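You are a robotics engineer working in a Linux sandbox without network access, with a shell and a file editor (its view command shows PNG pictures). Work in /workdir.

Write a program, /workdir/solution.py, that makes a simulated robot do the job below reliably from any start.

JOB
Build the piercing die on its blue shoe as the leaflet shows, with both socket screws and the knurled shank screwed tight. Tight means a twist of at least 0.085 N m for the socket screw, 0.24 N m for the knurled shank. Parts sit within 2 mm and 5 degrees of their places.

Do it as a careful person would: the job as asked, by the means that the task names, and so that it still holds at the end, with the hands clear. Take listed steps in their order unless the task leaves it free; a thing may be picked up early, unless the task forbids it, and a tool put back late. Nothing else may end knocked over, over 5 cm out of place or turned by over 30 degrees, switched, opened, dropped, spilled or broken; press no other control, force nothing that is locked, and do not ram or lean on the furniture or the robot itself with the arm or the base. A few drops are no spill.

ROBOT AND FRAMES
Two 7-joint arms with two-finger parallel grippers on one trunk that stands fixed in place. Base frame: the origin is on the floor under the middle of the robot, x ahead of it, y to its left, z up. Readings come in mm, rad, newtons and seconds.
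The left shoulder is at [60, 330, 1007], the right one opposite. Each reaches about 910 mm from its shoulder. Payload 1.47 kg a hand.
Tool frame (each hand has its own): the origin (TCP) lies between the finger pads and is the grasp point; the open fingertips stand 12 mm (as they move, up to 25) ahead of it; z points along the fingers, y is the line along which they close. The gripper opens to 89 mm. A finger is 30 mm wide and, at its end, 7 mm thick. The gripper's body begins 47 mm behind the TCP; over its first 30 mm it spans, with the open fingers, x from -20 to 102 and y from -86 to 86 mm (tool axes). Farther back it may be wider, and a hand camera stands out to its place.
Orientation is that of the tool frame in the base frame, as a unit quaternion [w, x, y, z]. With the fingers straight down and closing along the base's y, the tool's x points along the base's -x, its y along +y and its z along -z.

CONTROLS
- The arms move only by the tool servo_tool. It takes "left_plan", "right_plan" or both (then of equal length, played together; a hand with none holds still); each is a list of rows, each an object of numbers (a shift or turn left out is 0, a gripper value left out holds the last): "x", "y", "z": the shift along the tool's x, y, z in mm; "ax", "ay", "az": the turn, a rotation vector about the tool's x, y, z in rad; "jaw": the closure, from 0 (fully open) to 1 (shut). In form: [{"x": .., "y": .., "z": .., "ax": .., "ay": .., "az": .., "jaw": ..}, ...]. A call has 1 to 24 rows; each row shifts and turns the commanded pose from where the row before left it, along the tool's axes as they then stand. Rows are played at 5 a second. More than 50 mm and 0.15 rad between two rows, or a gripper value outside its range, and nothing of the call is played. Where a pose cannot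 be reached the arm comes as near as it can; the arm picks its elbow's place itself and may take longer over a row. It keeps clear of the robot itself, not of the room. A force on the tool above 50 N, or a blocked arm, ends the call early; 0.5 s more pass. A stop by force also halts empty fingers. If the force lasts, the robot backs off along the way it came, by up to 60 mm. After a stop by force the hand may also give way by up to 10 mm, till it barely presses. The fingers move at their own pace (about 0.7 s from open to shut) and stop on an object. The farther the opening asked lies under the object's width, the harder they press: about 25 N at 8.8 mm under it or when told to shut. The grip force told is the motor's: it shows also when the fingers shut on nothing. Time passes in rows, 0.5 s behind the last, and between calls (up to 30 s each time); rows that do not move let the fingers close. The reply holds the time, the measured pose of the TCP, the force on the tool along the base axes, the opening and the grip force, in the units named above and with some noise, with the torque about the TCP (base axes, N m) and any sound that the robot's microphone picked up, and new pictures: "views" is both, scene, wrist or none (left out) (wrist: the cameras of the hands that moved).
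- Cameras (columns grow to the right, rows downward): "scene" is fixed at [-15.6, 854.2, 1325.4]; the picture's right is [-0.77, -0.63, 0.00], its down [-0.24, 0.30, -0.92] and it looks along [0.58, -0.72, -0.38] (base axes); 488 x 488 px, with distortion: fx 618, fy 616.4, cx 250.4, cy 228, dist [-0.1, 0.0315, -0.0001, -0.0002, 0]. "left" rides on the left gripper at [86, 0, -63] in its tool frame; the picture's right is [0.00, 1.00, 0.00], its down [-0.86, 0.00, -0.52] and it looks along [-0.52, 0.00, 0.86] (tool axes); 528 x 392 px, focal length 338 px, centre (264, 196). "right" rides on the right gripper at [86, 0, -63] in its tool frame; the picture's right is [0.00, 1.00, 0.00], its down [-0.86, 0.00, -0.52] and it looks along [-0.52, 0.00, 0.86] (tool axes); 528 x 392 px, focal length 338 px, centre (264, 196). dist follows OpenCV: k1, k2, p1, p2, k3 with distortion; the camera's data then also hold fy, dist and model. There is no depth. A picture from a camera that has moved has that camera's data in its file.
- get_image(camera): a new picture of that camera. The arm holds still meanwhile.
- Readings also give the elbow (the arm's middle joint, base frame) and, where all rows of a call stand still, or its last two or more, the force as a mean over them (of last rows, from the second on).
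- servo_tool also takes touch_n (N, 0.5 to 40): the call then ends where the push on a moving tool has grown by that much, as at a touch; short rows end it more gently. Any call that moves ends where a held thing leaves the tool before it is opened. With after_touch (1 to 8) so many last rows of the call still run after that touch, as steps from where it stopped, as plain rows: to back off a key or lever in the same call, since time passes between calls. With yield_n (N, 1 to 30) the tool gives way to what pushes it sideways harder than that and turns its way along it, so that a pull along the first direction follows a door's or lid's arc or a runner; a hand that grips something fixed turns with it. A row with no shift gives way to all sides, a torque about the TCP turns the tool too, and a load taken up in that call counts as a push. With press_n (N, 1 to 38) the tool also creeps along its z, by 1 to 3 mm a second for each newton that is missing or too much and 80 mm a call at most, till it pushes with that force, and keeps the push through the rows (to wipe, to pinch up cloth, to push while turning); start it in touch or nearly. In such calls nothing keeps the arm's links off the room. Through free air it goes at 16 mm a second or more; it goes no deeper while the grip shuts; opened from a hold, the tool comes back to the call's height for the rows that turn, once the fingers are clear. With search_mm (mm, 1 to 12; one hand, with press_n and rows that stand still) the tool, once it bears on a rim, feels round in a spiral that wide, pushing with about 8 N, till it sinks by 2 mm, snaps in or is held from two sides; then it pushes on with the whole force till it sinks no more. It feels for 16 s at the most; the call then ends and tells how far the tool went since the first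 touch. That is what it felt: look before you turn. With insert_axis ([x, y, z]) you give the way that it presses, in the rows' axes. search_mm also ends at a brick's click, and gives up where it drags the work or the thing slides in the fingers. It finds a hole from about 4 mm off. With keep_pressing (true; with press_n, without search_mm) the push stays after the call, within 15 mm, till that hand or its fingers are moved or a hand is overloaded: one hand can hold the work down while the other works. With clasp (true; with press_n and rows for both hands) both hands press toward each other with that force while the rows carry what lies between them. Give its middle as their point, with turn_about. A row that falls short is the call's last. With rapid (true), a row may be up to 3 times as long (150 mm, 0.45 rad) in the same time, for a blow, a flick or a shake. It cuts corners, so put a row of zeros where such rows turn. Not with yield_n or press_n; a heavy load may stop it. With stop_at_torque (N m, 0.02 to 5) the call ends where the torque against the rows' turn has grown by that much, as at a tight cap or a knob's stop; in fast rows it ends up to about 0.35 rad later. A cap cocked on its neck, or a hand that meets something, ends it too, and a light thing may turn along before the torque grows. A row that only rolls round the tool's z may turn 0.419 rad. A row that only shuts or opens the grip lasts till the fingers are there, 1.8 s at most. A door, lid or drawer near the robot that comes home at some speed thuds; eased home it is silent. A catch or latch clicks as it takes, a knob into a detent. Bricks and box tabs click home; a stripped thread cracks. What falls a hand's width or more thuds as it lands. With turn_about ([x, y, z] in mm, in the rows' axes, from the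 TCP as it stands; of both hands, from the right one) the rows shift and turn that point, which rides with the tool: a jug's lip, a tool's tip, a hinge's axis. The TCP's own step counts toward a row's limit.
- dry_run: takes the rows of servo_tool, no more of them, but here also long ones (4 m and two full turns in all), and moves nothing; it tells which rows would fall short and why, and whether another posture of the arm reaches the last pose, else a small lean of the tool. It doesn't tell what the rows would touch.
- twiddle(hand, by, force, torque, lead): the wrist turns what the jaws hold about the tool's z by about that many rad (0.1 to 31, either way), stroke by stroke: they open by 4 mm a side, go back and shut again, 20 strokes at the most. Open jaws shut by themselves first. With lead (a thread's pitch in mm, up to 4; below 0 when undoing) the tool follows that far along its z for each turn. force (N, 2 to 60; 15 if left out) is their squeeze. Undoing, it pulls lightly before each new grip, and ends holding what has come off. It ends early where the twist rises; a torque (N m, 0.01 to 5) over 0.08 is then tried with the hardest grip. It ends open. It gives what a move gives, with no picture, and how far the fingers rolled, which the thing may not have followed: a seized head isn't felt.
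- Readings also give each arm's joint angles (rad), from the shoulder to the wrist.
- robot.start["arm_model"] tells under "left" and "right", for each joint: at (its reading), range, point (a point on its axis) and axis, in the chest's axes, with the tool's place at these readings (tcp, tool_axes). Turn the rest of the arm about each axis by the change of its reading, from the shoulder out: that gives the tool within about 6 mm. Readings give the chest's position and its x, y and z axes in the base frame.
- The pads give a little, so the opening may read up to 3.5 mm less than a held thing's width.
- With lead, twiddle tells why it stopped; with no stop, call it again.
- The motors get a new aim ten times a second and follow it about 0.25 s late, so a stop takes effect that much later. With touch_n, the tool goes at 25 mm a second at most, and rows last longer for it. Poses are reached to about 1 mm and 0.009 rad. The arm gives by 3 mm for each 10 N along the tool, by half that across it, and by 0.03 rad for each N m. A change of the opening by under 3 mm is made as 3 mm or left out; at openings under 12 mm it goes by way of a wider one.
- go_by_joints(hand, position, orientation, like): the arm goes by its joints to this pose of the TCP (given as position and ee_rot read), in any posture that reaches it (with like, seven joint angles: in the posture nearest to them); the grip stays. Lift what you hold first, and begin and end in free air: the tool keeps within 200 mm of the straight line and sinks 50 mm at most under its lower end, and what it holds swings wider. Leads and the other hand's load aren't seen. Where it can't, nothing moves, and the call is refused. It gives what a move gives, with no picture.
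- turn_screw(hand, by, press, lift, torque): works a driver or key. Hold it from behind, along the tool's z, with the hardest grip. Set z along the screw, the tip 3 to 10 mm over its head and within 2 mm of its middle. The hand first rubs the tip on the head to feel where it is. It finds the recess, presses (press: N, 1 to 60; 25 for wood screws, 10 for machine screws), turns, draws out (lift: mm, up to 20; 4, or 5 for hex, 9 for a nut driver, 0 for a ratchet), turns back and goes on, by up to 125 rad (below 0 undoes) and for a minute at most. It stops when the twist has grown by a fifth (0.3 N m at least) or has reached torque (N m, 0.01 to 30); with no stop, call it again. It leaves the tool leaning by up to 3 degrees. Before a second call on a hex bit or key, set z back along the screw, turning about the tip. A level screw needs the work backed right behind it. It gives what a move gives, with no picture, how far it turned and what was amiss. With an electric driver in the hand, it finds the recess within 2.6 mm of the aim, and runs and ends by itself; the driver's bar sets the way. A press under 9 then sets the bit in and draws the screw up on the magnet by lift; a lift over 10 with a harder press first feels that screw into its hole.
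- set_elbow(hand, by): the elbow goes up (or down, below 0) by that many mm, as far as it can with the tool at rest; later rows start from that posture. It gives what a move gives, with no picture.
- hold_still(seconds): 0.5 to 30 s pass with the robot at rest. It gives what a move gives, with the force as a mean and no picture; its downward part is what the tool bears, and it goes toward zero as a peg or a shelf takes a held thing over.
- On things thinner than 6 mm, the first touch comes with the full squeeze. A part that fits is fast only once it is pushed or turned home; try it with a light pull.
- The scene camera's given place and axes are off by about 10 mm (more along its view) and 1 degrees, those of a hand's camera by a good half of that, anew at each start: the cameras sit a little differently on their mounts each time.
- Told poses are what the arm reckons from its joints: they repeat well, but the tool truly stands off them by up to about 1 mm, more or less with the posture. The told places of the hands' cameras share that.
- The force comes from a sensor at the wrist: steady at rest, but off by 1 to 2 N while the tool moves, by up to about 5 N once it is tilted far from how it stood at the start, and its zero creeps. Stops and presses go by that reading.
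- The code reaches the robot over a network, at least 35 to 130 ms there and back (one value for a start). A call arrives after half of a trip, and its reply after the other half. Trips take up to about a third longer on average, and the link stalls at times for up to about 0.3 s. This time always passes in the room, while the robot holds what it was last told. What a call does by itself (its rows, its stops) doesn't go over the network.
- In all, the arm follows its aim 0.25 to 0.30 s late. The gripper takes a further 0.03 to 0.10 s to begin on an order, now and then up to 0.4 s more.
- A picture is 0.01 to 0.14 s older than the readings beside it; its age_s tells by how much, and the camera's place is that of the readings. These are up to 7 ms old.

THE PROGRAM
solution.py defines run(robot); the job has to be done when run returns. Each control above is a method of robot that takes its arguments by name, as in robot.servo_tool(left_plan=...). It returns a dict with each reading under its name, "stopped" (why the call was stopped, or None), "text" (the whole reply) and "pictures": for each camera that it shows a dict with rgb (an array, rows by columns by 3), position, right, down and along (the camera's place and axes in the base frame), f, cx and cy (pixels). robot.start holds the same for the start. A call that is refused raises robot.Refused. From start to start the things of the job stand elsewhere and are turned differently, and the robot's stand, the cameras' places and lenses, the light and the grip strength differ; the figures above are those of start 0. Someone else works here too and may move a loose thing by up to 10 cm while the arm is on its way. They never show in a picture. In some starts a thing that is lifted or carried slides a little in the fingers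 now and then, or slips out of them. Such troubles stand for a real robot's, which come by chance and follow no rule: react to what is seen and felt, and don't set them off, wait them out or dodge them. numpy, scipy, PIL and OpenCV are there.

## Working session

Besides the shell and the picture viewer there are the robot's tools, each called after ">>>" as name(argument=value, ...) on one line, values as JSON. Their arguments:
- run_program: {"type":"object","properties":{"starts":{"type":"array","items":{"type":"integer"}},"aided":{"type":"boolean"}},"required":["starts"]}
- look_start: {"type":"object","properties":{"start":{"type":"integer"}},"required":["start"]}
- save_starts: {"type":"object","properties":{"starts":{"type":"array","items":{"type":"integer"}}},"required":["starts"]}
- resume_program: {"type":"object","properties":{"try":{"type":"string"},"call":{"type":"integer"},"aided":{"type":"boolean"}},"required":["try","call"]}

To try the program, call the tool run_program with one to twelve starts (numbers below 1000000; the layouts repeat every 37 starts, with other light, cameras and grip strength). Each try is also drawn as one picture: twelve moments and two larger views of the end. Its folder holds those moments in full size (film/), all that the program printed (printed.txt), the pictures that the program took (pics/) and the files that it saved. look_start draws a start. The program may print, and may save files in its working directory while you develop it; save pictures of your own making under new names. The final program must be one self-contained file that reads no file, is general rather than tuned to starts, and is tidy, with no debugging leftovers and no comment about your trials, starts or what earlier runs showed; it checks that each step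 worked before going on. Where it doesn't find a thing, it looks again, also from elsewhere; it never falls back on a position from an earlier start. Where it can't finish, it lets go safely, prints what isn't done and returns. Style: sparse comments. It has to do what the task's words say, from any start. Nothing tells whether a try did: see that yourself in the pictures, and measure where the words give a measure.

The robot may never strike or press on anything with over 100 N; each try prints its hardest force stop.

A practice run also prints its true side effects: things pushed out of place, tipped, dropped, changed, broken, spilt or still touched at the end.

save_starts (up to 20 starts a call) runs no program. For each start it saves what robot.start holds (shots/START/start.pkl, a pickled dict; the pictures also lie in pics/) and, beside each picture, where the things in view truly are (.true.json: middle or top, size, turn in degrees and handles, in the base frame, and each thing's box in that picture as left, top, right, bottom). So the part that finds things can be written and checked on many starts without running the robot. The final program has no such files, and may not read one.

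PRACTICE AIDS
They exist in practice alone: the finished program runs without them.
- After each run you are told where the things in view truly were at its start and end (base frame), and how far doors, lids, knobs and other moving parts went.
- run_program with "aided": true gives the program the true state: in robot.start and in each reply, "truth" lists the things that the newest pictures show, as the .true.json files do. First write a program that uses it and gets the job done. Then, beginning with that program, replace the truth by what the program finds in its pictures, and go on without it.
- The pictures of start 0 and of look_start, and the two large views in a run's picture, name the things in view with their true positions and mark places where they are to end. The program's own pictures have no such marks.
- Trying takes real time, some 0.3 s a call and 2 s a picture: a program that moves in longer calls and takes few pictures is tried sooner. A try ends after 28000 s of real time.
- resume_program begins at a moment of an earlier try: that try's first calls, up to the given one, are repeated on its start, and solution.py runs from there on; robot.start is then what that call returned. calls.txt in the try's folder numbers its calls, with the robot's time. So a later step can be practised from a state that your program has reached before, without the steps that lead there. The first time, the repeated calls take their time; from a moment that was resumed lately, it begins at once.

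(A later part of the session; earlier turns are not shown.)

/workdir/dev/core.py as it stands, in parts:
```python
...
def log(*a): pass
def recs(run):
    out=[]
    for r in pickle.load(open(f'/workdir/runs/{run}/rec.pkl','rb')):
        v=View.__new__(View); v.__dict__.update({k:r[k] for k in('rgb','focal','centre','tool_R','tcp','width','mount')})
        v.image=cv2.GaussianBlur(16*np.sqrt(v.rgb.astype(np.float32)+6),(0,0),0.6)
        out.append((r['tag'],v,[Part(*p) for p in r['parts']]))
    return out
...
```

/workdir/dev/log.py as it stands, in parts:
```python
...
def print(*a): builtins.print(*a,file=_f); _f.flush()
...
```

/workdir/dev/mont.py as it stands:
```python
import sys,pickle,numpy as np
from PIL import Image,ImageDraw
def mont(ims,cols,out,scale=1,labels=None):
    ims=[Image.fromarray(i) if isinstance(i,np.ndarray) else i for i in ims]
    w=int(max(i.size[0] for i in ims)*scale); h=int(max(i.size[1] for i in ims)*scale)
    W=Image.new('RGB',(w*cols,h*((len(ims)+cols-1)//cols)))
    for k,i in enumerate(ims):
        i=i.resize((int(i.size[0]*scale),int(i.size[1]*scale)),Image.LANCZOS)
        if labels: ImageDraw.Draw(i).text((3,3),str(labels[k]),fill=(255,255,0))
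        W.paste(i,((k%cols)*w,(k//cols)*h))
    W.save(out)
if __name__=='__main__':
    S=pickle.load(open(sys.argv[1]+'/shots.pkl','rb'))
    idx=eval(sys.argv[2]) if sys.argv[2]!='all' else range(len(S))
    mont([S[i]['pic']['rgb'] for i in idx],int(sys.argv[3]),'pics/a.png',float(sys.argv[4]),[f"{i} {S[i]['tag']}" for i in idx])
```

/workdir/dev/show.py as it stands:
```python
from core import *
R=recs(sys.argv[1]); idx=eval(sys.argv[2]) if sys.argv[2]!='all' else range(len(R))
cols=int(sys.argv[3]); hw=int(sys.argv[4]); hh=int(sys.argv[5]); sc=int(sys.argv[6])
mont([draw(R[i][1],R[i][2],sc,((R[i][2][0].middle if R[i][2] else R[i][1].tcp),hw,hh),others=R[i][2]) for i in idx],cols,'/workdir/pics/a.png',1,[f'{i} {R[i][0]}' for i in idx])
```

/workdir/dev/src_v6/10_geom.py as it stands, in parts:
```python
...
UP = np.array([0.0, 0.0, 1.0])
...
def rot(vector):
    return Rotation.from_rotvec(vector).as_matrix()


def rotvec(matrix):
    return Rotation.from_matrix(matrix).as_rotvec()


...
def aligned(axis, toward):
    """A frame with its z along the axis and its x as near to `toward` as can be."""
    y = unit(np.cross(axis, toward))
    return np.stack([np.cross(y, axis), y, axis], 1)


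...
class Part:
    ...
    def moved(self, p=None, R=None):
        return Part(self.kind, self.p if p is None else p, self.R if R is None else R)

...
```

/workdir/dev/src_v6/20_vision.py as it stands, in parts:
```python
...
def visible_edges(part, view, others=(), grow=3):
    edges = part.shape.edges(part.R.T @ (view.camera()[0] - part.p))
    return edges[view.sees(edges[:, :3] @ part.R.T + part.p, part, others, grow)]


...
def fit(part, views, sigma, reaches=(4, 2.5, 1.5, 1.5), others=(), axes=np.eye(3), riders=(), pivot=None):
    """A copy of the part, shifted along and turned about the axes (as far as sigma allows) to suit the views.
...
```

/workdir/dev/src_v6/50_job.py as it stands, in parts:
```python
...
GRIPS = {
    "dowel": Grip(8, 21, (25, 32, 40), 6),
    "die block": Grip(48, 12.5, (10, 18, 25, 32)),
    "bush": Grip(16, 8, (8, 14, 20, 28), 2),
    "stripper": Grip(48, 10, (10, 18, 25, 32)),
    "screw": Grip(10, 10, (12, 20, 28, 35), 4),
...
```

```bash
cd /workdir/runs; for r in 024_start54 024_start50; do echo $r; grep "stroke\|sits.*776\|GRIP\|LADDER 0.[12]\|SLIP\|UNDO\|REDO\|LEFT\|\*" $r/log.txt | sed 's/  */ /g; s/F \[[^]]*\]//' | cut -c1-150; done | grep -v "LADDER 0.1 \|UNDO 0.0" 
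```

```text
024_start54
 94 235 strokes left 60.0 14 
 99 250 stroke 9.8 [-0.9 1.8 0. ] 120 0.0 0.12 False T[[722,-4,780,136,0],[698,-96,780,-105,0]] 
 101 256 stroke 9.8 [-2.3 2.7 0.5] 120 0.3 0.12 False T[[722,-4,779,15,0],[698,-96,780,-105,0]] 
 103 262 stroke 9.8 [0.7 0.8 2.9] 120 0.7 0.12 False T[[722,-4,779,-106,0],[698,-96,780,-105,0]] 
 105 268 stroke 9.8 [0.4 1.9 2.5] 120 1.0 0.12 False T[[722,-4,779,133,0],[698,-96,780,-105,0]] 
 107 274 stroke 9.8 [-0.9 2.5 4.4] 120 1.3 0.12 False T[[722,-4,778,14,0],[698,-96,780,-105,0]] 
 109 280 stroke 9.8 [1.3 0.3 4.2] 120 1.7 0.12 False T[[722,-4,778,-106,0],[698,-96,780,-105,0]] 
 111 288 stroke 9.8 [ 2.3 -0.2 2.9] 120 2.0 0.12 False T[[722,-4,778,134,0],[698,-96,780,-105,0]] 
 113 294 stroke 9.8 [0. 3.1 6.1] 120 2.3 0.12 False T[[722,-4,777,12,0],[698,-96,780,-105,0]] 
 115 301 stroke 9.4 [2.1 2.4 4.7] 120 2.7 0.12 False T[[722,-4,777,-112,0],[698,-96,780,-105,0]] 
 117 308 stroke 9.0 [1.1 3.7 4.8] 120 3.0 0.12 False T[[722,-4,777,124,0],[698,-96,780,-105,0]] 
 119 314 stroke 8.6 [0.3 0.4 5.1] 120 3.3 0.12 False T[[722,-4,776,4,0],[698,-96,780,-105,0]] 
 121 322 stroke 9.0 [0.7 2.2 5.6] 120 3.7 0.12 False T[[722,-4,776,-115,0],[698,-96,780,-105,0]] 
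 123 327 stroke 8.6 [-0.3 -0.1 1.1] 9 4.0 0.12 True T[[722,-4,776,-126,0],[698,-96,780,-105,0]] 
 125 330 stroke 9.0 [-0.2 0.7 1.2] 11 4.0 0.12 True T[[722,-4,776,-126,0],[698,-96,780,-105,0]] 
 127 333 stroke 9.0 [-0.8 0.8 0.4] 11 4.0 0.12 True T[[722,-4,776,-126,0],[698,-96,780,-105,0]] 
 129 336 strokes right 90.0 10 
 134 354 stroke 9.8 [3.1 2.1 1.8] 180 0.0 0.12 False T[[722,-4,776,-125,0],[698,-96,779,77,0]] 
 136 363 stroke 9.8 [1.6 1.3 2.5] 180 0.5 0.12 False T[[722,-4,776,-124,0],[698,-96,779,-103,0]] 
 138 373 stroke 10.1 [1.3 0.7 2.8] 180 1.0 0.12 False T[[722,-4,776,-124,0],[698,-96,778,78,0]] 
 140 380 stroke 10.1 [-0.3 0.7 2.7] 180 1.5 0.12 False T[[722,-4,776,-123,0],[698,-96,778,-101,0]] 
 142 387 stroke 10.1 [-2.5 0.9 2.8] 180 2.0 0.12 False T[[722,-4,776,-121,0],[698,-96,777,80,0]] 
 144 394 stroke 9.8 [-3.7 0.2 3.4] 180 2.5 0.12 False T[[722,-4,776,-120,0],[698,-96,777,-100,0]] 
 146 402 stroke 9.0 [-1.9 0.6 3.8] 180 3.0 0.12 False T[[722,-4,776,-117,0],[698,-96,776,81,0]] 
 148 410 stroke 8.6 [-3.8 0.4 5.8] 180 3.5 0.12 False T[[722,-4,776,-113,0],[698,-96,776,-99,0]] 
 150 416 stroke 9.0 [-0.5 -0.5 2.4] 8 4.0 0.12 True T[[722,-4,776,-112,0],[698,-96,776,-109,0]] 
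 152 419 stroke 9.0 [-0.9 0.2 0.7] 12 4.0 0.12 True T[[722,-4,776,-112,0],[698,-96,776,-111,0]] 
 154 422 stroke 9.0 [-1.7 0. 1.2] 13 4.0 0.12 True T[[722,-4,776,-112,0],[698,-96,776,-111,0]] 
 156 425 strokes left 60.0 14 
 161 439 stroke 8.6 [-2.2 1.4 1.7] 3 4.0 0.12 True T[[722,-4,776,-120,0],[698,-96,776,-111,0]] 
 163 442 stroke 9.0 [-1.2 0.8 0.8] 5 4.0 0.12 True T[[722,-4,776,-123,0],[698,-96,776,-111,0]] 
 165 444 strokes right 90.0 10 
 170 458 stroke 9.0 [-0.4 -0.6 1.7] 14 4.0 0.12 True T[[722,-4,776,-123,0],[698,-96,776,-112,0]] 
 172 461 stroke 9.0 [-1. -0.6 0.9] 15 4.0 0.12 True T[[722,-4,776,-123,0],[698,-96,776,-112,0]] 
 180 485 GRIP at 19.9 stop False w 10.1 28.0  M [ 0. 60. -10.] [(776.0, -123.0), (776.0, -112.0)] 
 190 506 LADDER 0.13 at 6.0 stop False w 9.4 28.3  M [100. -30. -10.] [(776.0, -122.0), (776.0, -112.0)] 
 193 512 LADDER 0.16 at 6.0 stop False w 9.4 28.0  M [110. -10. -20.] [(776.0, -122.0), (776.0, -112.0)] 
 196 518 LADDER 0.2 at 6.0 stop False w 9.4 27.7  M [ 70. 40. -30.] [(776.0, -122.0), (776.0, -112.0)] 
 199 523 SLIP at -20.0 stop False w 9.4 28.1  M [ 70. -20. 90.] [(776.0, -126.0), (776.0, -112.0)] 
 203 533 UNDONE at 40.0 stop False w 9.0 27.9  M [ 60. -120. -10.] [(776.0, -79.0), (776.0, -112.0)] 
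 206 541 REDO 0.03 at 10.5 stop True w 9.0 28.7  M [ 30. -50. -10.] [(776.0, -105.0), (776.0, -112.0)] 
 209 548 REDO 0.05 at 12.8 stop True w 8.6 27.4  M [-10. 10. -10.] [(776.0, -105.0), (776.0, -112.0)] 
 212 556 REDO 0.07 at 10.1 stop True w 8.6 28.1  M [ 0. -10. -10.] [(776.0, -107.0), (776.0, -112.0)] 
 215 567 REDO 0.09 at 0.8 stop True w 9.0 28.5  M [ 40. 10. -10.] [(776.0, -114.0), (776.0, -112.0)] 
 218 577 REDO 0.11 at -1.1 stop True w 9.0 27.9  M [ 10. -20. -20.] [(776.0, -116.0), (776.0, -112.0)] 
 221 588 REDO 0.13 at -4.0 stop False w 9.0 27.8  M [110. -20. 70.] [(776.0, -118.0), (776.0, -111.0)] 
 224 598 REDO 0.13 at -4.0 stop False w 9.0 27.7  M [130. 20. 80.] [(776.0, -118.0), (776.0, -111.0)] 
 227 609 REDO 0.13 at -4.0 stop False w 9.0 28.0  M [110. 40. 90.] [(776.0, -119.0), (776.0, -111.0)] 
 229 612 LEFT at -4.0 stop False w 16.8 0.0  M [ 40. -10. 0.] [(776.0, -119.0), (776.0, -111.0)] 
 234 624 GRIP at 20.0 stop False w 9.0 27.8  M [40. 30. 40.] [(776.0, -119.0), (776.0, -111.0)] 
 244 639 LADDER 0.13 at 15.7 stop True w 9.0 27.5  M [-30. 70. 30.] [(776.0, -119.0), (776.0, -112.0)] 
 247 645 LADDER 0.16 at 13.1 stop True w 9.0 28.1  M [10. 50. 50.] [(776.0, -119.0), (776.0, -113.0)] 
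 250 652 LADDER 0.2 at 6.0 stop False w 9.4 27.7  M [ 0. 50. 130.] [(776.0, -119.0), (776.0, -116.0)] 
 253 658 SLIP at -20.0 stop False w 10.1 27.8  M [40. 60. 40.] [(776.0, -119.0), (776.0, -116.0)] 
 262 671 UNDO 0.1 at -24.3 stop True w 9.8 27.8  M [60. 40. 60.] [(776.0, -119.0), (776.0, -115.0)] 
 265 679 UNDO 0.13 at -15.0 stop False w 10.1 27.8  M [110. 30. 0.] [(776.0, -119.0), (776.0, -112.0)] 
 266 681 UNDONE at 40.0 stop False w 9.0 27.9  M [ 60. 30. -20.] [(776.0, -119.0), (776.0, -93.0)] 
 269 686 REDO 0.03 at 30.0 stop True w 9.0 28.0  M [-20. 50. 70.] [(776.0, -119.0), (776.0, -95.0)] 
 272 690 REDO 0.05 at 29.3 stop True w 9.0 27.5  M [-30. 70. 50.] [(776.0, -119.0), (776.0, -97.0)] 
 275 695 REDO 0.07 at 27.2 stop True w 9.0 28.1  M [30. 30. 30.] [(776.0, -119.0), (776.0, -100.0)] 
 278 699 REDO 0.09 at 28.6 stop True w 8.6 28.0  M [-40. 60. 0.] [(776.0, -119.0), (776.0, -101.0)] 
 281 704 REDO 0.11 at 26.5 stop True w 9.0 27.9  M [-10. 80. 20.] [(776.0, -119.0), (776.0, -101.0)] 
 284 709 REDO 0.13 at 24.4 stop True w 9.0 28.4  M [30. 90. 40.] [(776.0, -119.0), (776.0, -103.0)] 
 286 712 LEFT at 24.4 stop False w 16.8 0.1  M [10. 50. 30.] [(776.0, -119.0), (776.0, -103.0)] 
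024_start50
 100 235 strokes left 60.0 14 
 105 249 stroke 9.6 [ 0.1 -0.9 0. ] 120 0.0 0.12 False T[[722,-4,780,167,0],[698,-96,780,-75,0]] 
 107 255 stroke 9.6 [0.9 1.6 2.1] 120 0.3 0.12 False T[[722,-4,779,50,0],[698,-96,780,-75,0]] 
 109 262 stroke 9.6 [0.9 1. 2.9] 120 0.7 0.12 False T[[722,-4,779,-68,0],[698,-96,780,-75,0]] 
 111 268 stroke 9.6 [1.6 0.6 3.7] 120 1.0 0.12 False T[[722,-4,779,173,0],[698,-96,780,-75,0]] 
 113 276 stroke 9.6 [2.1 1.1 4.1] 120 1.3 0.12 False T[[722,-4,778,55,0],[698,-96,780,-75,0]] 
 115 283 stroke 9.6 [0.9 1.4 3.6] 120 1.7 0.12 False T[[722,-4,778,-67,0],[698,-96,780,-74,0]] 
 117 291 stroke 9.6 [1.2 2.8 5.9] 120 2.0 0.12 False T[[722,-4,778,175,0],[698,-96,780,-74,0]] 
 119 298 stroke 9.6 [1. 2.3 4.7] 120 2.3 0.12 False T[[722,-4,777,61,0],[698,-96,780,-74,0]] 
 121 305 stroke 9.2 [2.2 1.4 5.9] 120 2.7 0.12 False T[[722,-4,777,-57,0],[698,-96,780,-74,0]] 
 123 312 stroke 8.8 [1.8 1.5 5.1] 120 3.0 0.12 False T[[722,-4,777,-177,0],[698,-96,780,-74,0]] 
 125 322 stroke 8.8 [1.6 2. 4.9] 120 3.3 0.12 False T[[722,-4,776,64,0],[698,-96,780,-74,0]] 
 127 330 stroke 8.4 [2. 2.9 6.1] 120 3.7 0.12 False T[[722,-4,776,-56,0],[698,-96,780,-74,0]] 
 129 336 stroke 8.4 [-0.4 0. 1.6] 40 4.0 0.12 True T[[722,-4,776,-97,0],[698,-96,780,-74,0]] 
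 131 341 stroke 8.4 [-0.5 -0.6 1.6] 42 4.1 0.12 True T[[722,-4,776,-99,0],[698,-96,780,-74,0]] 
 133 344 stroke 9.6 [-0.4 0.3 1.1] 1 4.2 0.12 True T[[722,-4,776,-99,0],[698,-96,780,-74,0]] 
 135 347 stroke 9.6 [-0.7 0.2 1.7] 2 4.2 0.12 True T[[722,-4,776,-99,0],[698,-96,780,-74,0]] 
 137 350 strokes right 90.0 10 
 142 365 stroke 9.6 [0. 1.2 0.4] 180 0.0 0.12 False T[[722,-4,776,-99,0],[698,-96,779,105,0]] 
 144 372 stroke 9.6 [-2.4 1.6 -0.1] 180 0.5 0.12 False T[[722,-4,776,-99,0],[698,-96,779,-76,0]] 
 146 380 stroke 9.6 [-1.3 1.5 0.2] 180 1.0 0.12 False T[[722,-4,776,-99,0],[698,-96,778,104,0]] 
 148 387 stroke 9.6 [-1.1 1.3 -0.2] 180 1.5 0.12 False T[[722,-4,776,-99,0],[698,-96,778,-76,0]] 
 150 394 stroke 9.6 [-1.5 2.1 -0.1] 180 2.0 0.12 False T[[722,-4,776,-99,0],[698,-96,777,103,0]] 
 152 401 stroke 9.6 [-2.9 1.2 -0.1] 180 2.5 0.12 False T[[722,-4,776,-99,0],[698,-96,777,-79,0]] 
 154 408 stroke 9.6 [-3.8 0.9 -0.1] 180 3.0 0.12 False T[[722,-4,776,-99,0],[698,-96,776,99,0]] 
 156 415 stroke 8.4 [ 0.7 0.7 -0.1] 157 3.5 0.12 True T[[722,-4,776,-97,0],[698,-96,776,-78,0]] 
 158 422 stroke 8.4 [-1.1 0. 0.9] 40 3.9 0.12 True T[[722,-4,776,-97,0],[698,-96,776,-80,0]] 
 160 425 stroke 9.6 [-0.5 0.6 0.5] 3 4.0 0.12 True T[[722,-4,776,-97,0],[698,-96,776,-80,0]] 
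 162 428 stroke 9.6 [-0.1 0.1 0.2] 2 4.0 0.12 True T[[722,-4,776,-97,0],[698,-96,776,-80,0]] 
 164 431 strokes left 60.0 14 
 169 447 stroke 8.4 [-0.4 1.1 1.1] 43 4.2 0.12 True T[[722,-4,776,-100,0],[698,-96,776,-80,0]] 
 171 452 stroke 8.8 [-1.1 0.5 1.2] 46 4.3 0.12 True T[[722,-4,776,-102,0],[698,-96,776,-80,0]] 
 173 456 stroke 9.6 [-1.1 0.1 1.1] 4 4.5 0.12 True T[[722,-4,776,-102,0],[698,-96,776,-80,0]] 
 175 459 stroke 9.6 [-1.3 0.6 1.3] 1 4.5 0.12 True T[[722,-4,776,-102,0],[698,-96,776,-80,0]] 
 177 461 strokes right 90.0 10 
 182 475 stroke 9.6 [-0.7 0.1 0.3] 2 4.0 0.12 True T[[722,-4,776,-102,0],[698,-96,776,-80,0]] 
 184 478 stroke 9.6 [-0.2 -0.1 1. ] 2 4.0 0.12 True T[[722,-4,776,-102,0],[698,-96,776,-80,0]] 
 192 504 GRIP at 20.0 stop False w 8.8 28.0  M [-20. -80. -40.] [(776.0, -102.0), (776.0, -80.0)] 
 202 521 LADDER 0.13 at 13.2 stop True w 8.8 27.8  M [-20. 20. -10.] [(776.0, -101.0), (776.0, -80.0)] 
 205 528 LADDER 0.16 at 9.8 stop True w 8.8 27.6  M [-20. -50. 30.] [(776.0, -103.0), (776.0, -80.0)] 
 208 535 LADDER 0.2 at 6.0 stop False w 8.8 27.9  M [-20. -10. 120.] [(776.0, -105.0), (776.0, -80.0)] 
 211 541 SLIP at -20.0 stop False w 10.0 27.8  M [ 40. -60. 40.] [(776.0, -105.0), (776.0, -79.0)] 
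 220 554 UNDO 0.1 at -24.4 stop True w 9.6 28.0  M [-40. -90. 50.] [(776.0, -104.0), (776.0, -79.0)] 
 223 562 UNDO 0.13 at -15.0 stop False w 10.0 28.3  M [ 40. -60. -20.] [(776.0, -101.0), (776.0, -79.0)] 
 224 564 UNDONE at 40.0 stop False w 8.8 27.9  M [ 20. -30. -30.] [(776.0, -80.0), (776.0, -79.0)] 
 227 569 REDO 0.03 at 29.4 stop True w 8.8 28.1  M [-20. 10. 40.] [(776.0, -82.0), (776.0, -79.0)] 
 230 574 REDO 0.05 at 28.5 stop True w 8.8 27.9  M [ 20. 10. -10.] [(776.0, -85.0), (776.0, -79.0)] 
 233 578 REDO 0.07 at 28.6 stop True w 8.8 27.3  M [-10. -70. -30.] [(776.0, -87.0), (776.0, -79.0)] 
 236 582 REDO 0.09 at 27.9 stop True w 8.4 27.9  M [-40. 10. -50.] [(776.0, -88.0), (776.0, -78.0)] 
 239 588 REDO 0.11 at 25.3 stop True w 8.8 27.7  M [-40. -20. -30.] [(776.0, -90.0), (776.0, -78.0)] 
 242 594 REDO 0.13 at 23.2 stop True w 8.8 27.9  M [ 10. -70. -10.] [(776.0, -91.0), (776.0, -78.0)] 
 244 597 LEFT at 23.2 stop False w 16.8 0.0  M [-30. -30. -10.] [(776.0, -91.0), (776.0, -78.0)] 
 249 608 GRIP at 20.0 stop False w 10.0 28.2  M [-100. -130. -40.] [(776.0, -91.0), (776.0, -78.0)] 
 259 628 LADDER 0.13 at 6.0 stop False w 9.6 28.1  M [ -10. -140. -40.] [(776.0, -91.0), (776.0, -78.0)] 
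 262 634 LADDER 0.16 at 6.0 stop False w 9.6 28.2  M [ -50. -110. -40.] [(776.0, -91.0), (776.0, -78.0)] 
 265 640 LADDER 0.2 at 6.0 stop False w 9.6 27.5  M [ -60. -140. -30.] [(776.0, -91.0), (776.0, -78.0)] 
 268 646 SLIP at -20.0 stop False w 9.2 27.6  M [-100. -110. 100.] [(776.0, -91.0), (776.0, -81.0)] 
 272 655 UNDONE at 40.0 stop False w 8.8 27.6  M [-150. -40. -30.] [(776.0, -91.0), (776.0, -32.0)] 
 275 661 REDO 0.03 at 19.5 stop True w 8.8 27.5  M [ -30. -110. -30.] [(776.0, -91.0), (776.0, -49.0)] 
 278 669 REDO 0.05 at 14.6 stop True w 8.8 27.9  M [-40. -80. -60.] [(776.0, -91.0), (776.0, -56.0)] 
 281 676 REDO 0.07 at 11.2 stop True w 8.4 27.7  M [ 0. -100. -40.] [(776.0, -91.0), (776.0, -59.0)] 
 284 686 REDO 0.09 at 5.0 stop True w 8.4 27.9  M [ 10. -130. -50.] [(776.0, -91.0), (776.0, -64.0)] 
 287 696 REDO 0.11 at -0.5 stop True w 8.8 28.2  M [ -40. -180. -40.] [(776.0, -91.0), (776.0, -69.0)] 
 290 707 REDO 0.13 at -2.3 stop True w 8.8 28.3  M [ -40. -120. -40.] [(776.0, -91.0), (776.0, -70.0)] 
 292 710 LEFT at -2.3 stop False w 16.8 0.1  M [ -40. -100. -30.] [(776.0, -91.0), (776.0, -70.0)] 
```

```bash
cd /workdir/runs; grep -n "pillar" 023_start53/log.txt | head -3; awk '$1>=208 && $1<=262' 023_start53/log.txt | cut -c1-220; grep -h inhand 01[2-9]*/log.txt 02*/log.txt | wc -l;  grep inhand 01[2-9]*/log.txt 02*/log.txt | sed 's/\[ */[/; s/  */ /g' | awk '{gsub(/\]/,""); if ($7<-2.5 || $7>2.5 || $8>4 || $8<-4 || $9<0.45) print}'
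```

```text
138: 209   561 plan pillar left 25 -13 0.0 10.9 11.0 
139: 211   568 seen pillar [0.91 0.93 0.  ] 0.0 score 0.72 #43
147: 222   588 plan pillar left 25 -13 0.0 11.0 11.0 
 209   561 SAVE 209 8 joints [ 0.35 -0.16 -0.51  2.24 -0.04  0.79 -0.13] [-0.08  1.01  0.71  1.09 -0.44  1.21 -1.4 ] 
 209   561 plan pillar left 25 -13 0.0 10.9 11.0 
 211   568 seen pillar [0.91 0.93 0.  ] 0.0 score 0.72 #43
 214   574 shut 17.7 27.9 [-0.2  0.   0.6] [ 0.42  0.22 -0.36] 
 216   579 inhand [-1.06  0.   -3.37] 0.82 0.61 #44
 216   579 die [-0.59  0.96 -0.34] -0.15 score 0.77 #45
 218   582 above [ 0.39 -0.12 19.05] entry 16.0 early 0.0 merit 12.4 
 219   584 down [ 0.19 -0.12 -1.25] [-0.3 -0.4  1.1] 
 222   588 sits [ 0.27 -0.1  -1.82] 0.65 T[] #46
 222   588 SAVE 222 9 joints [ 0.73  0.65 -0.36  1.56  0.23  0.53  0.06] [-0.76 -0.15  0.56  2.22  0.18  0.79 -0.3 ] 
 222   588 plan pillar left 25 -13 0.0 11.0 11.0 
 223   590 seen pillar [0.78 0.66 0.  ] 0.0 score 0.74 #47
 226   596 shut 17.7 27.4 [-0.2 -0.5  0.8] [ 0.52 -0.05  0.24] 
 228   603 inhand [-0.69 -0.    1.82] 0.67 0.38 #48
 228   603 die [ 0.51 -0.32  0.05] -0.18 score 0.76 #49
 229   605 above [ 3.51 -1.6  34.82] entry 16.0 early 0.0 merit 12.4 
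 230   606 down [ 4.53 -2.02 34.54] [ 0.3 -0.6  1.2] 
 231   624   * servo_tool the left tool went since the first touch: [0.5, 0.8, -0.7] 
 231   624 search [ 4.14 -2.31 34.04] [-1.3 -1.7  6.5] 
 233   627 inhand [-11.55   0.     3.55] 9.34 0.51 #50
 233   627 die [-0.03 -0.   -0.02] 0.03 score 0.77 #51
 234   629 above [ 2.8   0.69 33.64] entry 16.0 early 0.0 merit 11.0 
 235   630 down [ 3.55  0.64 32.14] [ 0.1 -0.1 -0.9] 
 236   651   * servo_tool the left tool went since the first touch: [-6.6, 2.4, -72.2] | stopped in row 2 (left hand): it sank and bears again, or is held from two sides; the commanded pose is now the measured one 
 236   651 search [-13.18   7.15 -39.46] [-0.2 -0.6  1.9] 
 237   654 TROUBLE the pillar does not go in 
 244   669   socket [0. 0. 0.] 0.0 
 244   669   socket [-0.05  0.03 -0.  ] 0.12 
 244   669   socket [0. 0. 0.] 0.0 
 244   669   socket [0.  0.  4.5] 0.0 
 244   669   socket [-0.07  0.11  4.5 ] 0.14 
 244   669   socket [0.  0.  4.5] 0.0 
 244   669   socket [0.  0.  7.5] 0.0 
 244   669   socket [-0.04  0.08  7.5 ] 0.14 
 244   669   socket [0.  0.  7.5] 0.0 
 244   669   guess pillar [541.69  48.25 748.78] [ 0.88 -0.48  0.  ] 1.15 0.47 
 244   669   guess pillar [540.32  48.99 748.78] [ 0.88 -0.48  0.  ] 1.1 0.41 
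 244   669   guess pillar [541.23  48.48 748.29] [ 0.88 -0.48  0.  ] 1.06 0.52 
 244   669   guess pillar [540.38  48.9  747.24] [ 0.87 -0.48  0.03] 1.0 0.46 
 244   669 spot pillar #52
 244   669 spot pillar #53
 244   669 spot pillar #54
 244   669 found pillar [541.69  48.25 748.78] [ 0.88 -0.48  0.  ] 0.0 T[] 
 244   669 plan pillar right 75 -29 1 10.5 10.8 
 246   678 seen pillar [-0.1  -0.22  0.  ] 0.0 score 0.48 #55
 249   683 shut 18.0 27.5 [-0.7 -0.2  1.3] [-0.23  0.09  0.46] 
 251   688 untwist right [ 0.13  0.76  0.72  1.17 -0.23  1.45  1.26] -> [-0.98  1.11  1.34  2.15 -0.22 -0.3  -0.97] 
 253   694 inhand [ 0.14 -0.    0.54] -0.13 0.58 #56
 253   694 die [ 0.21 -0.62 -0.08] 0.26 score 0.73 #57
 255   697 above [-0.05  0.31 20.05] entry 16.0 early 0.0 merit 12.3 
 256   699 down [-0.11  0.5   0.1 ] [-2.   0.1  2.8] 
 259   704 sits [-0.2   0.46  0.8 ] 0.66 T[] #58
 259   704 SAVE 259 10 joints [ 0.23 -0.14 -0.41  2.22 -0.01  0.79 -0.17] [-0.92  1.3   1.21  2.11 -0.4  -0.36 -1.  ] 
 259   704 plan spring left 40 -30 0.0 10.8 5.1 
 260   706 untwist right [-0.95  1.16  1.28  2.14 -0.34 -0.32 -0.92] -> [-0.17 -0.13 -0.01  2.22  0.06  0.79 -0.22] 
329
012_start0/log.txt: 54 176 inhand [0.18 -0. 0.43 -0.45 0.44 #13
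012_start4/log.txt: 74 219 inhand [-1.11 -0. -6.39 -0.09 0.88 #17
017_start10/log.txt: 164 400 inhand [9.49 0. 1.05 -9.59 0.74 #54
017_start10/log.txt: 213 514 inhand [0.03 -0. 3.35 0.55 0.41 #72
017_start11/log.txt: 125 339 inhand [-0.18 0. -4.2  -0.57 0.78 #44
017_start11/log.txt: 770 1818 inhand [-0.7 0. -12.14 0.17 0.41 #313
017_start11/log.txt: 778 1839 inhand [-0.21 -0. 0.61 -0.09 0.43 #316
017_start8/log.txt: 145 357 inhand [0.78 -0. 4.27 -1.37 0.45 #50
017_start8/log.txt: 301 729 inhand [-0.55 -0. 0.29 7.48 0.75 #98
019_start49/log.txt: 144 350 inhand [1.92 -0. 2.78 -2.86 0.42 #38
019_start51/log.txt: 112 302 inhand [-0.1 0. -3.29 0.02 0.74 #30
019_start51/log.txt: 314 799 inhand [-0.48 0. 0.08 5.05 0.75 #72
019_start51/log.txt: 347 884 inhand [-0.18 0. -4.8  0.26 0.76 #80
019_start52/log.txt: 313 779 inhand [-0.82 0. 4.65 1.22 0.34 #77
019_start52/log.txt: 341 873 inhand [1.92 0. 5.13 -2.78 0.25 #83
021_start3/log.txt: 24 91 inhand [-0.34 0. 0.63 0.35 0.43 #1
021_start3/log.txt: 38 116 inhand [-0.29 0. 0.51 0.41 0.38 #5
021_start4/log.txt: 37 115 inhand [3.61 -0. -3.49 -6.0 0.67 #5
021_start4/log.txt: 95 231 inhand [1.09 0. 4.17 -1.72 0.65 #21
021_start4/log.txt: 111 261 inhand [-0.16 0. -1.17 0.15 0.44 #25
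023_start53/log.txt: 216 579 inhand [-1.06 0. -3.37 0.82 0.61 #44
023_start53/log.txt: 228 603 inhand [-0.69 -0. 1.82 0.67 0.38 #48
023_start53/log.txt: 233 627 inhand [-11.55 0. 3.55 9.34 0.51 #50
023_start53/log.txt: 270 727 inhand [1.24 0. -2.52 -1.05 0.7 #60
023_start53/log.txt: 307 821 inhand [-0.11 -0. -6.4  1.0 0.76 #72
023_start56/log.txt: 126 328 inhand [0.08 0. 3.04 -0.2 0.74 #39
023_start56/log.txt: 138 353 inhand [1.59 -0. 2.54 -2.37 0.74 #43
023_start56/log.txt: 338 860 inhand [-18.75 -0. 1.6  28.57 0.88 #86
024_start53/log.txt: 69 191 inhand [-0.11 -0. 3.06 0.16 0.49 #17
024_start53/log.txt: 84 220 inhand [6.1 0. 1.09 -9.04 0.6 #21
024_start53/log.txt: 125 297 inhand [-3.85 0. -0.36 5.8 0.33 #23
```

```bash
cd /workdir/dev; cat > t16.py <<'EOF'
from core import *
import re,collections,multiprocessing as mp
def cases():
    out=[]
    for f in sorted(glob.glob('/workdir/runs/01[2-9]*/log.txt')+glob.glob('/workdir/runs/02*/log.txt')):
        run=f.split('/')[-2]
        L=[l for l in open(f) if ' inhand ' in l]
        if not L or not os.path.exists(f'/workdir/runs/{run}/rec.pkl'): continue
        R=recs(run)
        for l in L:
            nums=[float(x) for x in re.findall(r'-?\d+\.?\d*',l.split('inhand')[1])]
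            if len(nums)!=6: continue
            d,ang,score,i=np.array(nums[:3]),nums[3],nums[4],int(nums[5])
            tag,v,parts=R[i]; seen=parts[0]
            axes=aligned(UP,np.cross(UP,v.tool_R[:,1]))
            load=seen.moved(seen.p-axes@d,rot(-np.radians(ang)*axes[:,1])@seen.R)
            out.append((run,i,v,load,seen,score))
    return out
def hyps(v,load):
    p,R=v.tcp,v.tool_R
    axes=aligned(UP,np.cross(UP,R[:,1])); pivot=p+R@[-5,0,17]; tips=load.kind!='bush'
    n0=len(visible_edges(load,v)); res=[]
    for drop,angle in [(d,0) for d in range(0,int(GRIPS[load.kind].depth)+1,5)]+[(0,a) for a in (-0.12,0.12,-0.25,0.25,-0.4,0.4)]*tips:
        turn=rot(angle*axes[:,1])
        seen=load.moved(pivot+turn@(load.p-pivot)-drop*UP,turn@load.R)
        for slide,reaches in ((5,(9,6,4,3)),(1,(2,1.5,1.5))):
            seen=fit(seen,[v],[0.3*tips,0,slide,0,0.04*tips,0],reaches,axes=axes,pivot=pivot)
        dz=(seen.R@load.R.T@(pivot-load.p)+seen.p-pivot)
        dz=(seen.p+seen.R@load.R.T@(pivot-load.p)-pivot)[2]
        res.append((drop,angle,seen.score,len(visible_edges(seen,v))/n0,dz,np.degrees(rotvec(axes.T@seen.R@load.R.T@axes))[1]))
    return res
def work(c):
    run,i,v,load,seen,score=c
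    out={0:hyps(v,load)}
    if score>0.5 and abs(seen.p[2]-load.p[2])<2:
        for up in (8,16):
            if up<GRIPS[load.kind].depth: out[up]=hyps(v,load.moved(load.p+up*UP))
    return run,i,load.kind,out
if __name__=='__main__':
    C=cases(); print(len(C))
    with mp.Pool(4) as P: res=P.map(work,C)
    pickle.dump(res,open('/tmp/h.pkl','wb'))
EOF
time OMP_NUM_THREADS=1 python3 t16.py
```

```text
329multiprocessing.pool.RemoteTraceback: 
"""
Traceback (most recent call last):
  File "/workdir/dev/t16.py", line 37, in work
    if up<GRIPS[load.kind].depth: out[up]=hyps(v,load.moved(load.p+up*UP))
                                          ~~~~^^^^^^^^^^^^^^^^^^^^^^^^^^^^
  File "/workdir/dev/t16.py", line 30, in hyps
    res.append((drop,angle,seen.score,len(visible_edges(seen,v))/n0,dz,np.degrees(rotvec(axes.T@seen.R@load.R.T@axes))[1]))
                                      ~~~~~~~~~~~~~~~~~~~~~~~~~~^~~
ZeroDivisionError: division by zero
"""

The above exception was the direct cause of the following exception:

Traceback (most recent call last):
  File "/workdir/dev/t16.py", line 41, in <module>
    with mp.Pool(4) as P: res=P.map(work,C)
                              ~~~~~^^^^^^^^
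ZeroDivisionError: division by zero

real	1m7.928s
user	1m48.001s
sys	0m7.179s
```

```bash
cd /workdir/dev; sed -i 's/n0=len(visible_edges(load,v));/n0=max(1,len(visible_edges(load,v)));/' t16.py; time OMP_NUM_THREADS=1 python3 t16.py; cat > t17.py <<'EOF'
import pickle,collections,numpy as np
res=pickle.load(open('/tmp/h.pkl','rb'))
def rank(h): 
    drop,angle,s,n,dz,a=h
    return s*min(1,n/0.85)-0.1*bool(angle)-0.05*bool(drop)
print('changed choices')
for run,i,kind,out in res:
    H=out[0]; b=max(H,key=rank)
    if b is not H[0] and (abs(b[4]-H[0][4])>1.5 or abs(b[5]-H[0][5])>2): print(run,i,kind,np.round(H[0][2:],2),'->',np.round(b,2))
C=collections.defaultdict(list)
for run,i,kind,out in res:
    for up in (8,16):
        if up in out:
            b=max(out[up],key=rank); C[kind,up].append(abs(b[4]+up-out[0][0][4])<2.5 and abs(b[5]-out[0][0][5])<2)
for k,v in sorted(C.items()): print(k,sum(v),len(v))
S=collections.defaultdict(list)
for run,i,kind,out in res: S[kind].append(out[0][0][2])
for k,v in S.items(): print(k,len(v),np.round(np.percentile(v,[0,10,50,90]),2))
EOF
python3 t17.py
```

```text
329
changed choices
012_start1 9 dowel [ 0.63  1.05  0.34 -0.15] -> [10.    0.    0.72  1.05  0.22 -6.03]
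012_start1 67 punch [0.46 1.   0.27 0.6 ] -> [ 0.    0.25  0.65  0.96 -0.41  9.94]
012_start5 33 screw [ 0.64  1.   -0.44  0.64] -> [  0.    -0.4    0.76   1.     0.48 -16.32]
012_start5 37 screw [ 0.56  1.   -0.11  0.49] -> [ 0.   -0.25  0.71  1.04  1.31 -9.45]
017_start10 12 dowel [ 0.63  1.    0.91 -0.17] -> [ 0.   -0.25  0.87  1.28 -3.38 -7.23]
017_start10 72 spring [0.41 0.7  3.45 0.59] -> [ 15.     0.     0.48   1.11 -11.75  -0.33]
017_start11 270 spring [0.76 1.   0.01 1.48] -> [10.    0.    0.87  1.04 -2.82  0.44]
017_start11 313 shank [  0.38   1.09 -12.15   0.21] -> [  0.    -0.4    0.58   1.5   -3.2  -17.58]
017_start8 8 dowel [ 0.51  1.04  0.38 -0.45] -> [  0.    -0.12   0.62   1.27  -1.72 -10.17]
017_start8 50 spring [ 0.53  1.3   1.63 -5.07] -> [ 5.    0.    0.77  1.11 -5.41 -0.01]
017_start8 52 spring [0.59 0.94 1.71 0.83] -> [15.    0.    0.76  1.51 -8.3  -1.6 ]
017_start9 23 dowel [ 0.7   1.03 -0.97 -0.05] -> [10.    0.    0.81  1.07 -1.   -6.95]
017_start9 207 spring [ 0.56  1.46 -0.91  0.54] -> [ 5.    0.    0.71  1.57 -4.    2.9 ]
019_start49 32 screw [ 0.62  1.    0.71 -0.14] -> [  0.    -0.25   0.73   1.     1.7  -20.39]
019_start49 38 screw [ 0.42  1.02  2.75 -2.87] -> [0.   0.25 0.53 0.94 3.37 6.06]
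019_start51 12 dowel [ 0.66  1.   -0.07 -0.24] -> [ 0.   -0.12  0.9   1.33 -3.9  -8.51]
019_start51 58 spring [ 0.78  1.02 -1.69  0.55] -> [ 0.   -0.12  0.88  1.   -1.1  -1.59]
019_start52 36 screw [ 0.59  1.    0.84 -0.06] -> [  0.    -0.4    0.69   1.     1.38 -18.62]
019_start52 77 punch [0.34 0.98 4.64 1.22] -> [ 0.    0.4   0.66  0.9   2.77 17.7 ]
019_start52 83 punch [ 0.25  1.    5.06 -2.79] -> [ 0.    0.25  0.8   0.95  3.43 11.38]
019_start52 97 backing plate [ 0.48  0.96  0.06 -2.77] -> [ 0.   -0.25  0.6   0.95  0.29 -6.57]
019_start52 105 backing plate [ 0.52  0.99 -0.02 -2.67] -> [ 0.   -0.4   0.62  0.95  0.12 -5.91]
021_start3 5 dowel [0.38 1.   0.52 0.41] -> [ 20.     0.     0.57   1.42 -19.36   0.51]
021_start4 5 dowel [ 0.48  1.   -0.5  -0.18] -> [ 0.   -0.25  0.67  1.1  -3.83 -6.02]
023_start53 12 dowel [ 0.6   1.   -0.61 -0.6 ] -> [10.    0.    0.73  1.05 -0.65 -5.99]
023_start53 48 pillar [0.37 1.   0.06 0.99] -> [ 25.     0.     0.71   1.54 -18.68  -1.45]
023_start53 50 pillar [ 0.13  0.97  3.75 -0.94] -> [0.   0.12 0.53 0.99 2.18 9.25]
023_start54 12 dowel [ 0.55  1.   -0.68 -0.42] -> [ 0.   -0.12  0.73  1.   -3.5  -6.15]
023_start56 86 punch [ 0.48  1.   -0.05  0.42] -> [ 0.   -0.12  0.6   0.98  0.74 -4.89]
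024_start53 21 screw [ 0.33  1.   -0.52  1.49] -> [ 0.   -0.25  0.58  1.04  0.53 -9.11]
024_start54 21 screw [0.66 1.   0.24 0.58] -> [0.   0.25 0.81 0.96 0.21 7.35]
024_start55 5 dowel [ 0.55  1.09 -2.49 -0.55] -> [ 0.   -0.25  0.65  1.27 -5.82 -7.94]
('die block', 8) 22 22
('dowel', 8) 35 39
('dowel', 16) 38 39
('pillar', 8) 12 28
('pillar', 16) 22 28
('punch', 8) 21 21
('punch plate', 8) 15 16
('screw', 8) 34 35
('shank', 8) 7 7
('shank', 16) 7 7
('spring', 8) 40 43
('spring', 16) 39 43
('stripper', 8) 25 25
dowel 48 [0.38 0.51 0.63 0.75]
die block 24 [0.66 0.73 0.85 0.89]
bush 26 [0.7  0.72 0.83 0.9 ]
stripper 26 [0.69 0.71 0.76 0.84]
screw 42 [0.33 0.51 0.64 0.74]
pillar 35 [0.13 0.55 0.68 0.78]
spring 49 [0.41 0.65 0.81 0.88]
punch plate 18 [0.52 0.66 0.76 0.78]
punch 28 [0.25 0.48 0.63 0.77]
backing plate 23 [0.47 0.5  0.68 0.74]
shank 10 [0.38 0.41 0.66 0.71]
real	1m7.827s
user	1m51.721s
sys	0m5.614s
```

```bash
cd /workdir/runs; for f in 01[2-9]*/log.txt 02*/log.txt; do awk -v f=$f '/ plan /{k=$4" "$5} / above /{e=$0; sub(/.*entry/,"entry",e); sub(/merit.*/,"",e)} / down /{d=$0; sub(/.*down/,"",d); sub(/\].*/,"]",d)} / search /{s=$0; sub(/.*search/,"",s); sub(/\].*/,"]",s); print substr(f,1,11),k,e,d,"->",s}' $f; done | sed 's/  */ /g' | grep -v "screw\|punch left\|punch right"; awk '$1>=76 && $1<=150' 024_start53/log.txt | grep -v " dab " | cut -c1-150
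```

```text
012_start0/ bush right entry 15.0 early 9.5 [ 0.52 0.44 14.22] -> [ 0.18 -0.07 10.49]
012_start1/ backing plate entry 24.0 early 0.0 [ 0.86 -0.16 5.07] -> [-2.86 -1.94 0.69]
012_start4/ dowel left entry 16.0 early 0.0 [ 0.62 0.47 12.54] -> [ 0.72 0.36 -0.89]
017_start10 pillar right entry 16.0 early 0.0 [ 1.71 0.1 10.62] -> [ 2.12 -1.24 -3.73]
017_start10 spring left entry 84.0 early 0.0 [ 0.31 0.25 74.85] -> [ 2.27 -0.92 73.04]
017_start10 spring left entry 84.0 early 0.0 [-0.13 -0.57 72.85] -> [-1.68 4.12 72.04]
017_start11 spring left entry -0.0 early 0.0 [ 0.46 -0.31 -0.15] -> [-8.55 -6.28 -0.14]
017_start11 spring left entry -0.0 early 0.0 [ 0.43 -0.01 0.06] -> [-7.04 -9.98 -0.27]
017_start11 spring left entry -0.0 early 0.0 [ 0.11 -0.43 0.26] -> [-6.58 -6.67 -0.08]
017_start11 spring left entry -0.0 early 0.0 [ 0.03 -0.69 -0.7 ] -> [ 4.53 10.29 -0.61]
017_start11 spring left entry -0.0 early 0.0 [ 0.61 -0.05 0.04] -> [-13.75 -7.95 -0.37]
017_start11 spring left entry -0.0 early 0.0 [ 0.43 -0.16 -0.2 ] -> [-9.67 -9.88 0.51]
017_start11 spring left entry -0.0 early 0.0 [ 0.54 -0.37 0.57] -> [ 1.85 -0.3 0.38]
017_start11 spring left entry -0.0 early 0.0 [ 0.11 -0.61 0.09] -> [ 2.8 5.59 -0.13]
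017_start8/ spring right entry 0.0 early 0.0 [0.23 0.26 4.32] -> [-6.16 7.32 4.14]
017_start8/ spring right entry 0.0 early 0.0 [0.45 0.03 5.83] -> [ 0.61 -3. 5.89]
017_start8/ spring left entry 0.0 early 0.0 [ 0.98 -0.73 0.38] -> [-4.94 -8.51 0.2 ]
017_start8/ spring left entry 0.0 early 0.0 [ 0.18 -0.41 -0.38] -> [-1.07 1.73 -0.19]
017_start8/ spring left entry 0.0 early 0.0 [-0.04 -1.13 0.47] -> [-6.43 -8.93 0.27]
017_start8/ spring left entry 0.0 early 0.0 [ 0.34 -0.04 0.27] -> [8.4 8.65 0. ]
017_start9/ dowel left entry 16.0 early 0.0 [ 0.39 -0.21 12.03] -> [-1.69 -0.26 -1.75]
019_start49 bush left entry 15.0 early 9.0 [ 0.68 -0.82 14.09] -> [-0.07 0.93 8.7 ]
019_start50 bush left entry 15.0 early 9.5 [ 0.47 -0.42 13.97] -> [-1.1 -0.53 9.87]
019_start50 backing plate entry 24.0 early 0.0 [1.94 0.95 3.86] -> [2.18 0.21 3.36]
019_start50 backing plate entry 24.0 early 0.0 [0.65 0.49 4.27] -> [-2.6 1.63 -0.42]
019_start51 dowel left entry 16.0 early 0.0 [ 0.27 -0.26 12.71] -> [ 0.07 -0.47 -0.97]
019_start51 stripper right entry 14.0 early 0.0 [0.61 0.59 4.1 ] -> [0.93 1.28 3.52]
019_start51 punch plate entry 34.0 early 0.0 [-0.42 -1.75 29.14] -> [-0.77 -6.14 13.24]
019_start51 punch plate entry 34.0 early 0.0 [-0.49 -1.66 28.08] -> [ 0.93 -3.5 16.24]
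019_start51 punch plate entry 34.0 early 0.0 [-0.11 -0.22 39.35] -> [ 0.15 -4.34 5.64]
019_start51 punch plate entry 34.0 early 0.0 [ 0.27 -0.27 34.49] -> [ 0.25 -4.96 0.48]
019_start52 dowel left entry 16.0 early 0.0 [ 0.11 -1.4 14.03] -> [ 0.82 -1.58 0.46]
019_start52 backing plate entry 24.0 early 0.0 [ 0.23 0.42 13.79] -> [ 0.29 0.48 13.48]
019_start52 backing plate entry 24.0 early 0.0 [ 0.85 -0.08 9.25] -> [-0.43 -4.04 8.88]
019_start52 backing plate entry 24.0 early 0.0 [ 0.7 0.45 24.37] -> [ 1. -1.5 9.86]
019_start52 backing plate entry 24.0 early 0.0 [ 0.24 -0.94 9.98] -> [ 1.03 -4.58 9.49]
019_start52 backing plate entry 24.0 early 0.0 [ 0.75 0.28 24. ] -> [-0.21 -1.68 9.3 ]
019_start52 backing plate entry 24.0 early 0.0 [ 0.72 -0.3 11.35] -> [-1.64 -5.94 9.64]
019_start52 backing plate entry 24.0 early 0.0 [ 0.46 -0.37 9.38] -> [-2.13 -0.78 9.29]
019_start52 backing plate entry 24.0 early 0.0 [1.46 0.02 9.65] -> [ 2.59 -4.5 9.35]
019_start52 backing plate entry 24.0 early 0.0 [ 0.88 -0.07 24.52] -> [ 1.58 -1.74 9.32]
019_start52 backing plate entry 24.0 early 0.0 [ 1.02 -0.57 11.52] -> [-1.5 -6.02 10.22]
021_start2/ dowel left entry 16.0 early 0.0 [ 0.78 -0.16 13.08] -> [-1.41 0.04 -0.92]
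021_start2/ dowel left entry 16.0 early 0.0 [ 0.39 0.14 13.74] -> [ 0.11 -0.19 -0.87]
021_start4/ dowel left entry 16.0 early 0.0 [ 1.57 -0.85 11.76] -> [ 1.33 0.49 -4.03]
021_start5/ dowel left entry 16.0 early 0.0 [ 0.3 -0.09 13.63] -> [ 0.11 -0.12 0.14]
021_start5/ pillar left entry 16.0 early 0.0 [ 0.77 -0.19 15.03] -> [-3.39 0.59 1.01]
023_start53 pillar left entry 16.0 early 0.0 [ 4.53 -2.02 34.54] -> [ 4.14 -2.31 34.04]
023_start53 pillar left entry 16.0 early 0.0 [ 3.55 0.64 32.14] -> [-13.18 7.15 -39.46]
023_start54 bush left entry 15.0 early 8.7 [ 0.44 -0.1 13.78] -> [-0.18 -0.12 8.68]
023_start54 bush right entry 15.0 early 8.1 [ 0.36 0.13 13.29] -> [-0.06 -0.27 7.71]
  78   205 sits [ 0.04 -0.46 -1.31] 0.63 T[[722,-4,780,-94,0],[720,-365,765,-87,0]] #19
  78   205 plan screw right 28 18 1.4 10.8 10.2 
  79   209 seen screw [ 0.25 -0.48  0.  ] 0.0 score 0.74 #20
  82   214 shut 9.6 28.1 [-0.7  0.6  0.7] [ 0.67 -0.03 -0.18] 
  84   220 inhand [6.1  0.   1.09] -9.04 0.6 #21
  84   220 die [-0.2  -0.49 -0.05] 0.1 score 0.74 #22
  88   225 above [-0.61 -0.06 34.71] entry 32.0 early 5.3 merit 9.2 
 125   297 inhand [-3.85  0.   -0.36] 5.8 0.33 #23
 125   297 die [-0.1   0.38  0.11] 0.1 score 0.74 #24
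 126   299 above [-0.2   0.16 35.41] entry 32.0 early 5.3 merit 10.7 
 136   319 down [-1.61 -1.05  7.61] [-2.1  0.   3.9] 
 139   323 sits [-0.09  0.    1.73] 0.2 T[[722,-4,780,-94,0],[677,-97,780,-88,28]] #25
 139   323 TROUBLE the screw is not in its seat 
 142   329 track shoe [-0.13  0.21  0.  ] -0.1 0.63 0.63 
 142   329   socket [-0.24 -0.08  0.12] 0.1 
 142   329   socket [0. 0. 0.] 0.0 
 142   329   socket [-0.54 -0.23  0.03] 0.2 
 142   329   socket [-0.39 -0.75  5.25] 0.19 
 142   329   socket [0.  0.  4.5] 0.0 
 142   329   socket [-0.26  0.03  4.14] 0.19 
 142   329   socket [-0.17 -0.37  7.86] 0.2 
 142   329   socket [0.  0.  7.5] 0.0 
 142   329   socket [0.45 0.46 8.06] 0.14 
 142   329   guess screw [676.72 -97.29 779.3 ] [0.42 0.03 0.9 ] 1.1 0.65 
 142   329   guess screw [678.52 -96.77 780.89] [-0.38 -0.03 -0.93] 0.83 0.49 
 142   329 spot screw #26
 142   329 spot screw #27
 142   329 spot screw #28
 142   329 found screw [676.72 -97.29 779.3 ] [0.42 0.03 0.9 ] 0.2 T[[722,-4,780,-94,0],[677,-97,780,-88,28]] 
 142   329 plan screw right 28 1 10.4 10.8 10.6 
 143   335 seen screw [ 1.8  -0.33  0.  ] 0.0 score 0.84 #29
 146   340 shut 8.7 28.2 [-0.3  0.1  1.2] [ 0.11  0.21 -0.03] 
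 148   344 inhand [-2.6  -0.   -0.29] 3.41 0.87 #30
 148   344 die [-0.42 -0.62 -0.44] 0.01 score 0.71 #31
 149   346 above [ 0.07  0.09 34.88] entry 32.0 early 1.6 merit 12.1 
```

```bash
cd /workdir/dev; python3 show.py 024_start53 "[21,23,17]" 3 70 90 3; python3 -c "
import pickle,numpy as np
res=pickle.load(open('/tmp/h.pkl','rb'))
for run,i,kind,out in res:
    if (run,i) in (('023_start53',48),('021_start3',5),('024_start53',21),('024_start53',23)): print(run,i); print(np.round(out[0],2))
" | grep -v "^$" | head -60
```

```text
021_start3 5
[[  0.     0.     0.38   1.     0.52   0.41]
 [  5.     0.     0.33   1.     0.28   0.33]
 [ 10.     0.     0.44   1.42 -18.85   0.04]
 [ 15.     0.     0.47   1.47 -18.63  -1.44]
 [ 20.     0.     0.57   1.42 -19.36   0.51]
 [  0.    -0.12   0.34   1.11  -2.54  -6.22]
 [  0.     0.12   0.43   1.     0.96   0.64]
 [  0.    -0.25   0.3    1.16  -3.51  -7.63]
 [  0.     0.25   0.37   1.    10.16  17.2 ]
 [  0.    -0.4    0.22   1.21  -7.79 -22.2 ]
 [  0.     0.4    0.26   1.    -3.7   25.14]]
023_start53 48
[[ 0.000e+00  0.000e+00  3.700e-01  1.000e+00  6.000e-02  9.900e-01]
 [ 5.000e+00  0.000e+00  2.000e-01  1.440e+00 -1.136e+01  3.190e+00]
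 [ 1.000e+01  0.000e+00  4.600e-01  1.500e+00 -1.674e+01 -2.090e+00]
 [ 1.500e+01  0.000e+00  6.900e-01  1.540e+00 -1.896e+01 -1.530e+00]
 [ 2.000e+01  0.000e+00  7.100e-01  1.540e+00 -1.884e+01 -1.490e+00]
 [ 2.500e+01  0.000e+00  7.100e-01  1.540e+00 -1.868e+01 -1.450e+00]
 [ 3.000e+01  0.000e+00  7.100e-01  1.540e+00 -1.859e+01 -1.430e+00]
 [ 3.500e+01  0.000e+00  4.100e-01  1.730e+00 -3.251e+01  1.700e-01]
 [ 4.000e+01  0.000e+00  4.000e-01  1.920e+00 -4.052e+01  1.000e+00]
 [ 0.000e+00 -1.200e-01  2.900e-01  1.010e+00  1.500e+00 -5.760e+00]
 [ 0.000e+00  1.200e-01  2.500e-01  1.410e+00 -1.039e+01  3.270e+00]
 [ 0.000e+00 -2.500e-01  3.000e-01  1.000e+00  4.270e+00 -6.340e+00]
 [ 0.000e+00  2.500e-01  3.900e-01  1.380e+00 -7.160e+00  8.850e+00]
 [ 0.000e+00 -4.000e-01  1.000e-02  8.500e-01  1.800e-01 -2.236e+01]
 [ 0.000e+00  4.000e-01  3.100e-01  5.300e-01 -3.800e-01  2.396e+01]]
024_start53 21
[[  0.     0.     0.33   1.    -0.52   1.49]
 [  5.     0.     0.34   1.    -0.88   1.41]
 [ 10.     0.     0.37   1.04  -5.07   0.34]
 [  0.    -0.12   0.58   1.04   0.65  -9.04]
 [  0.     0.12   0.33   1.    -0.48   1.66]
 [  0.    -0.25   0.58   1.04   0.53  -9.11]
 [  0.     0.25   0.37   0.8   -1.46  13.18]
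 [  0.    -0.4    0.27   1.08   2.29 -22.16]
 [  0.     0.4    0.4    0.53  -1.92  22.89]]
024_start53 23
[[  0.     0.     0.35   1.    -0.62   5.8 ]
 [  5.     0.     0.26   1.04   0.62  -6.99]
 [ 10.     0.     0.21   1.06  -9.74  -0.87]
 [  0.    -0.12   0.33   1.04   0.44  -7.86]
 [  0.     0.12   0.35   1.    -0.6    5.98]
 [  0.    -0.25   0.34   1.04   0.8  -14.91]
 [  0.     0.25   0.34   0.92  -1.15  17.08]
 [  0.    -0.4    0.3    1.04   1.49 -17.09]
 [  0.     0.4    0.5    0.57  -1.37  25.76]]
```

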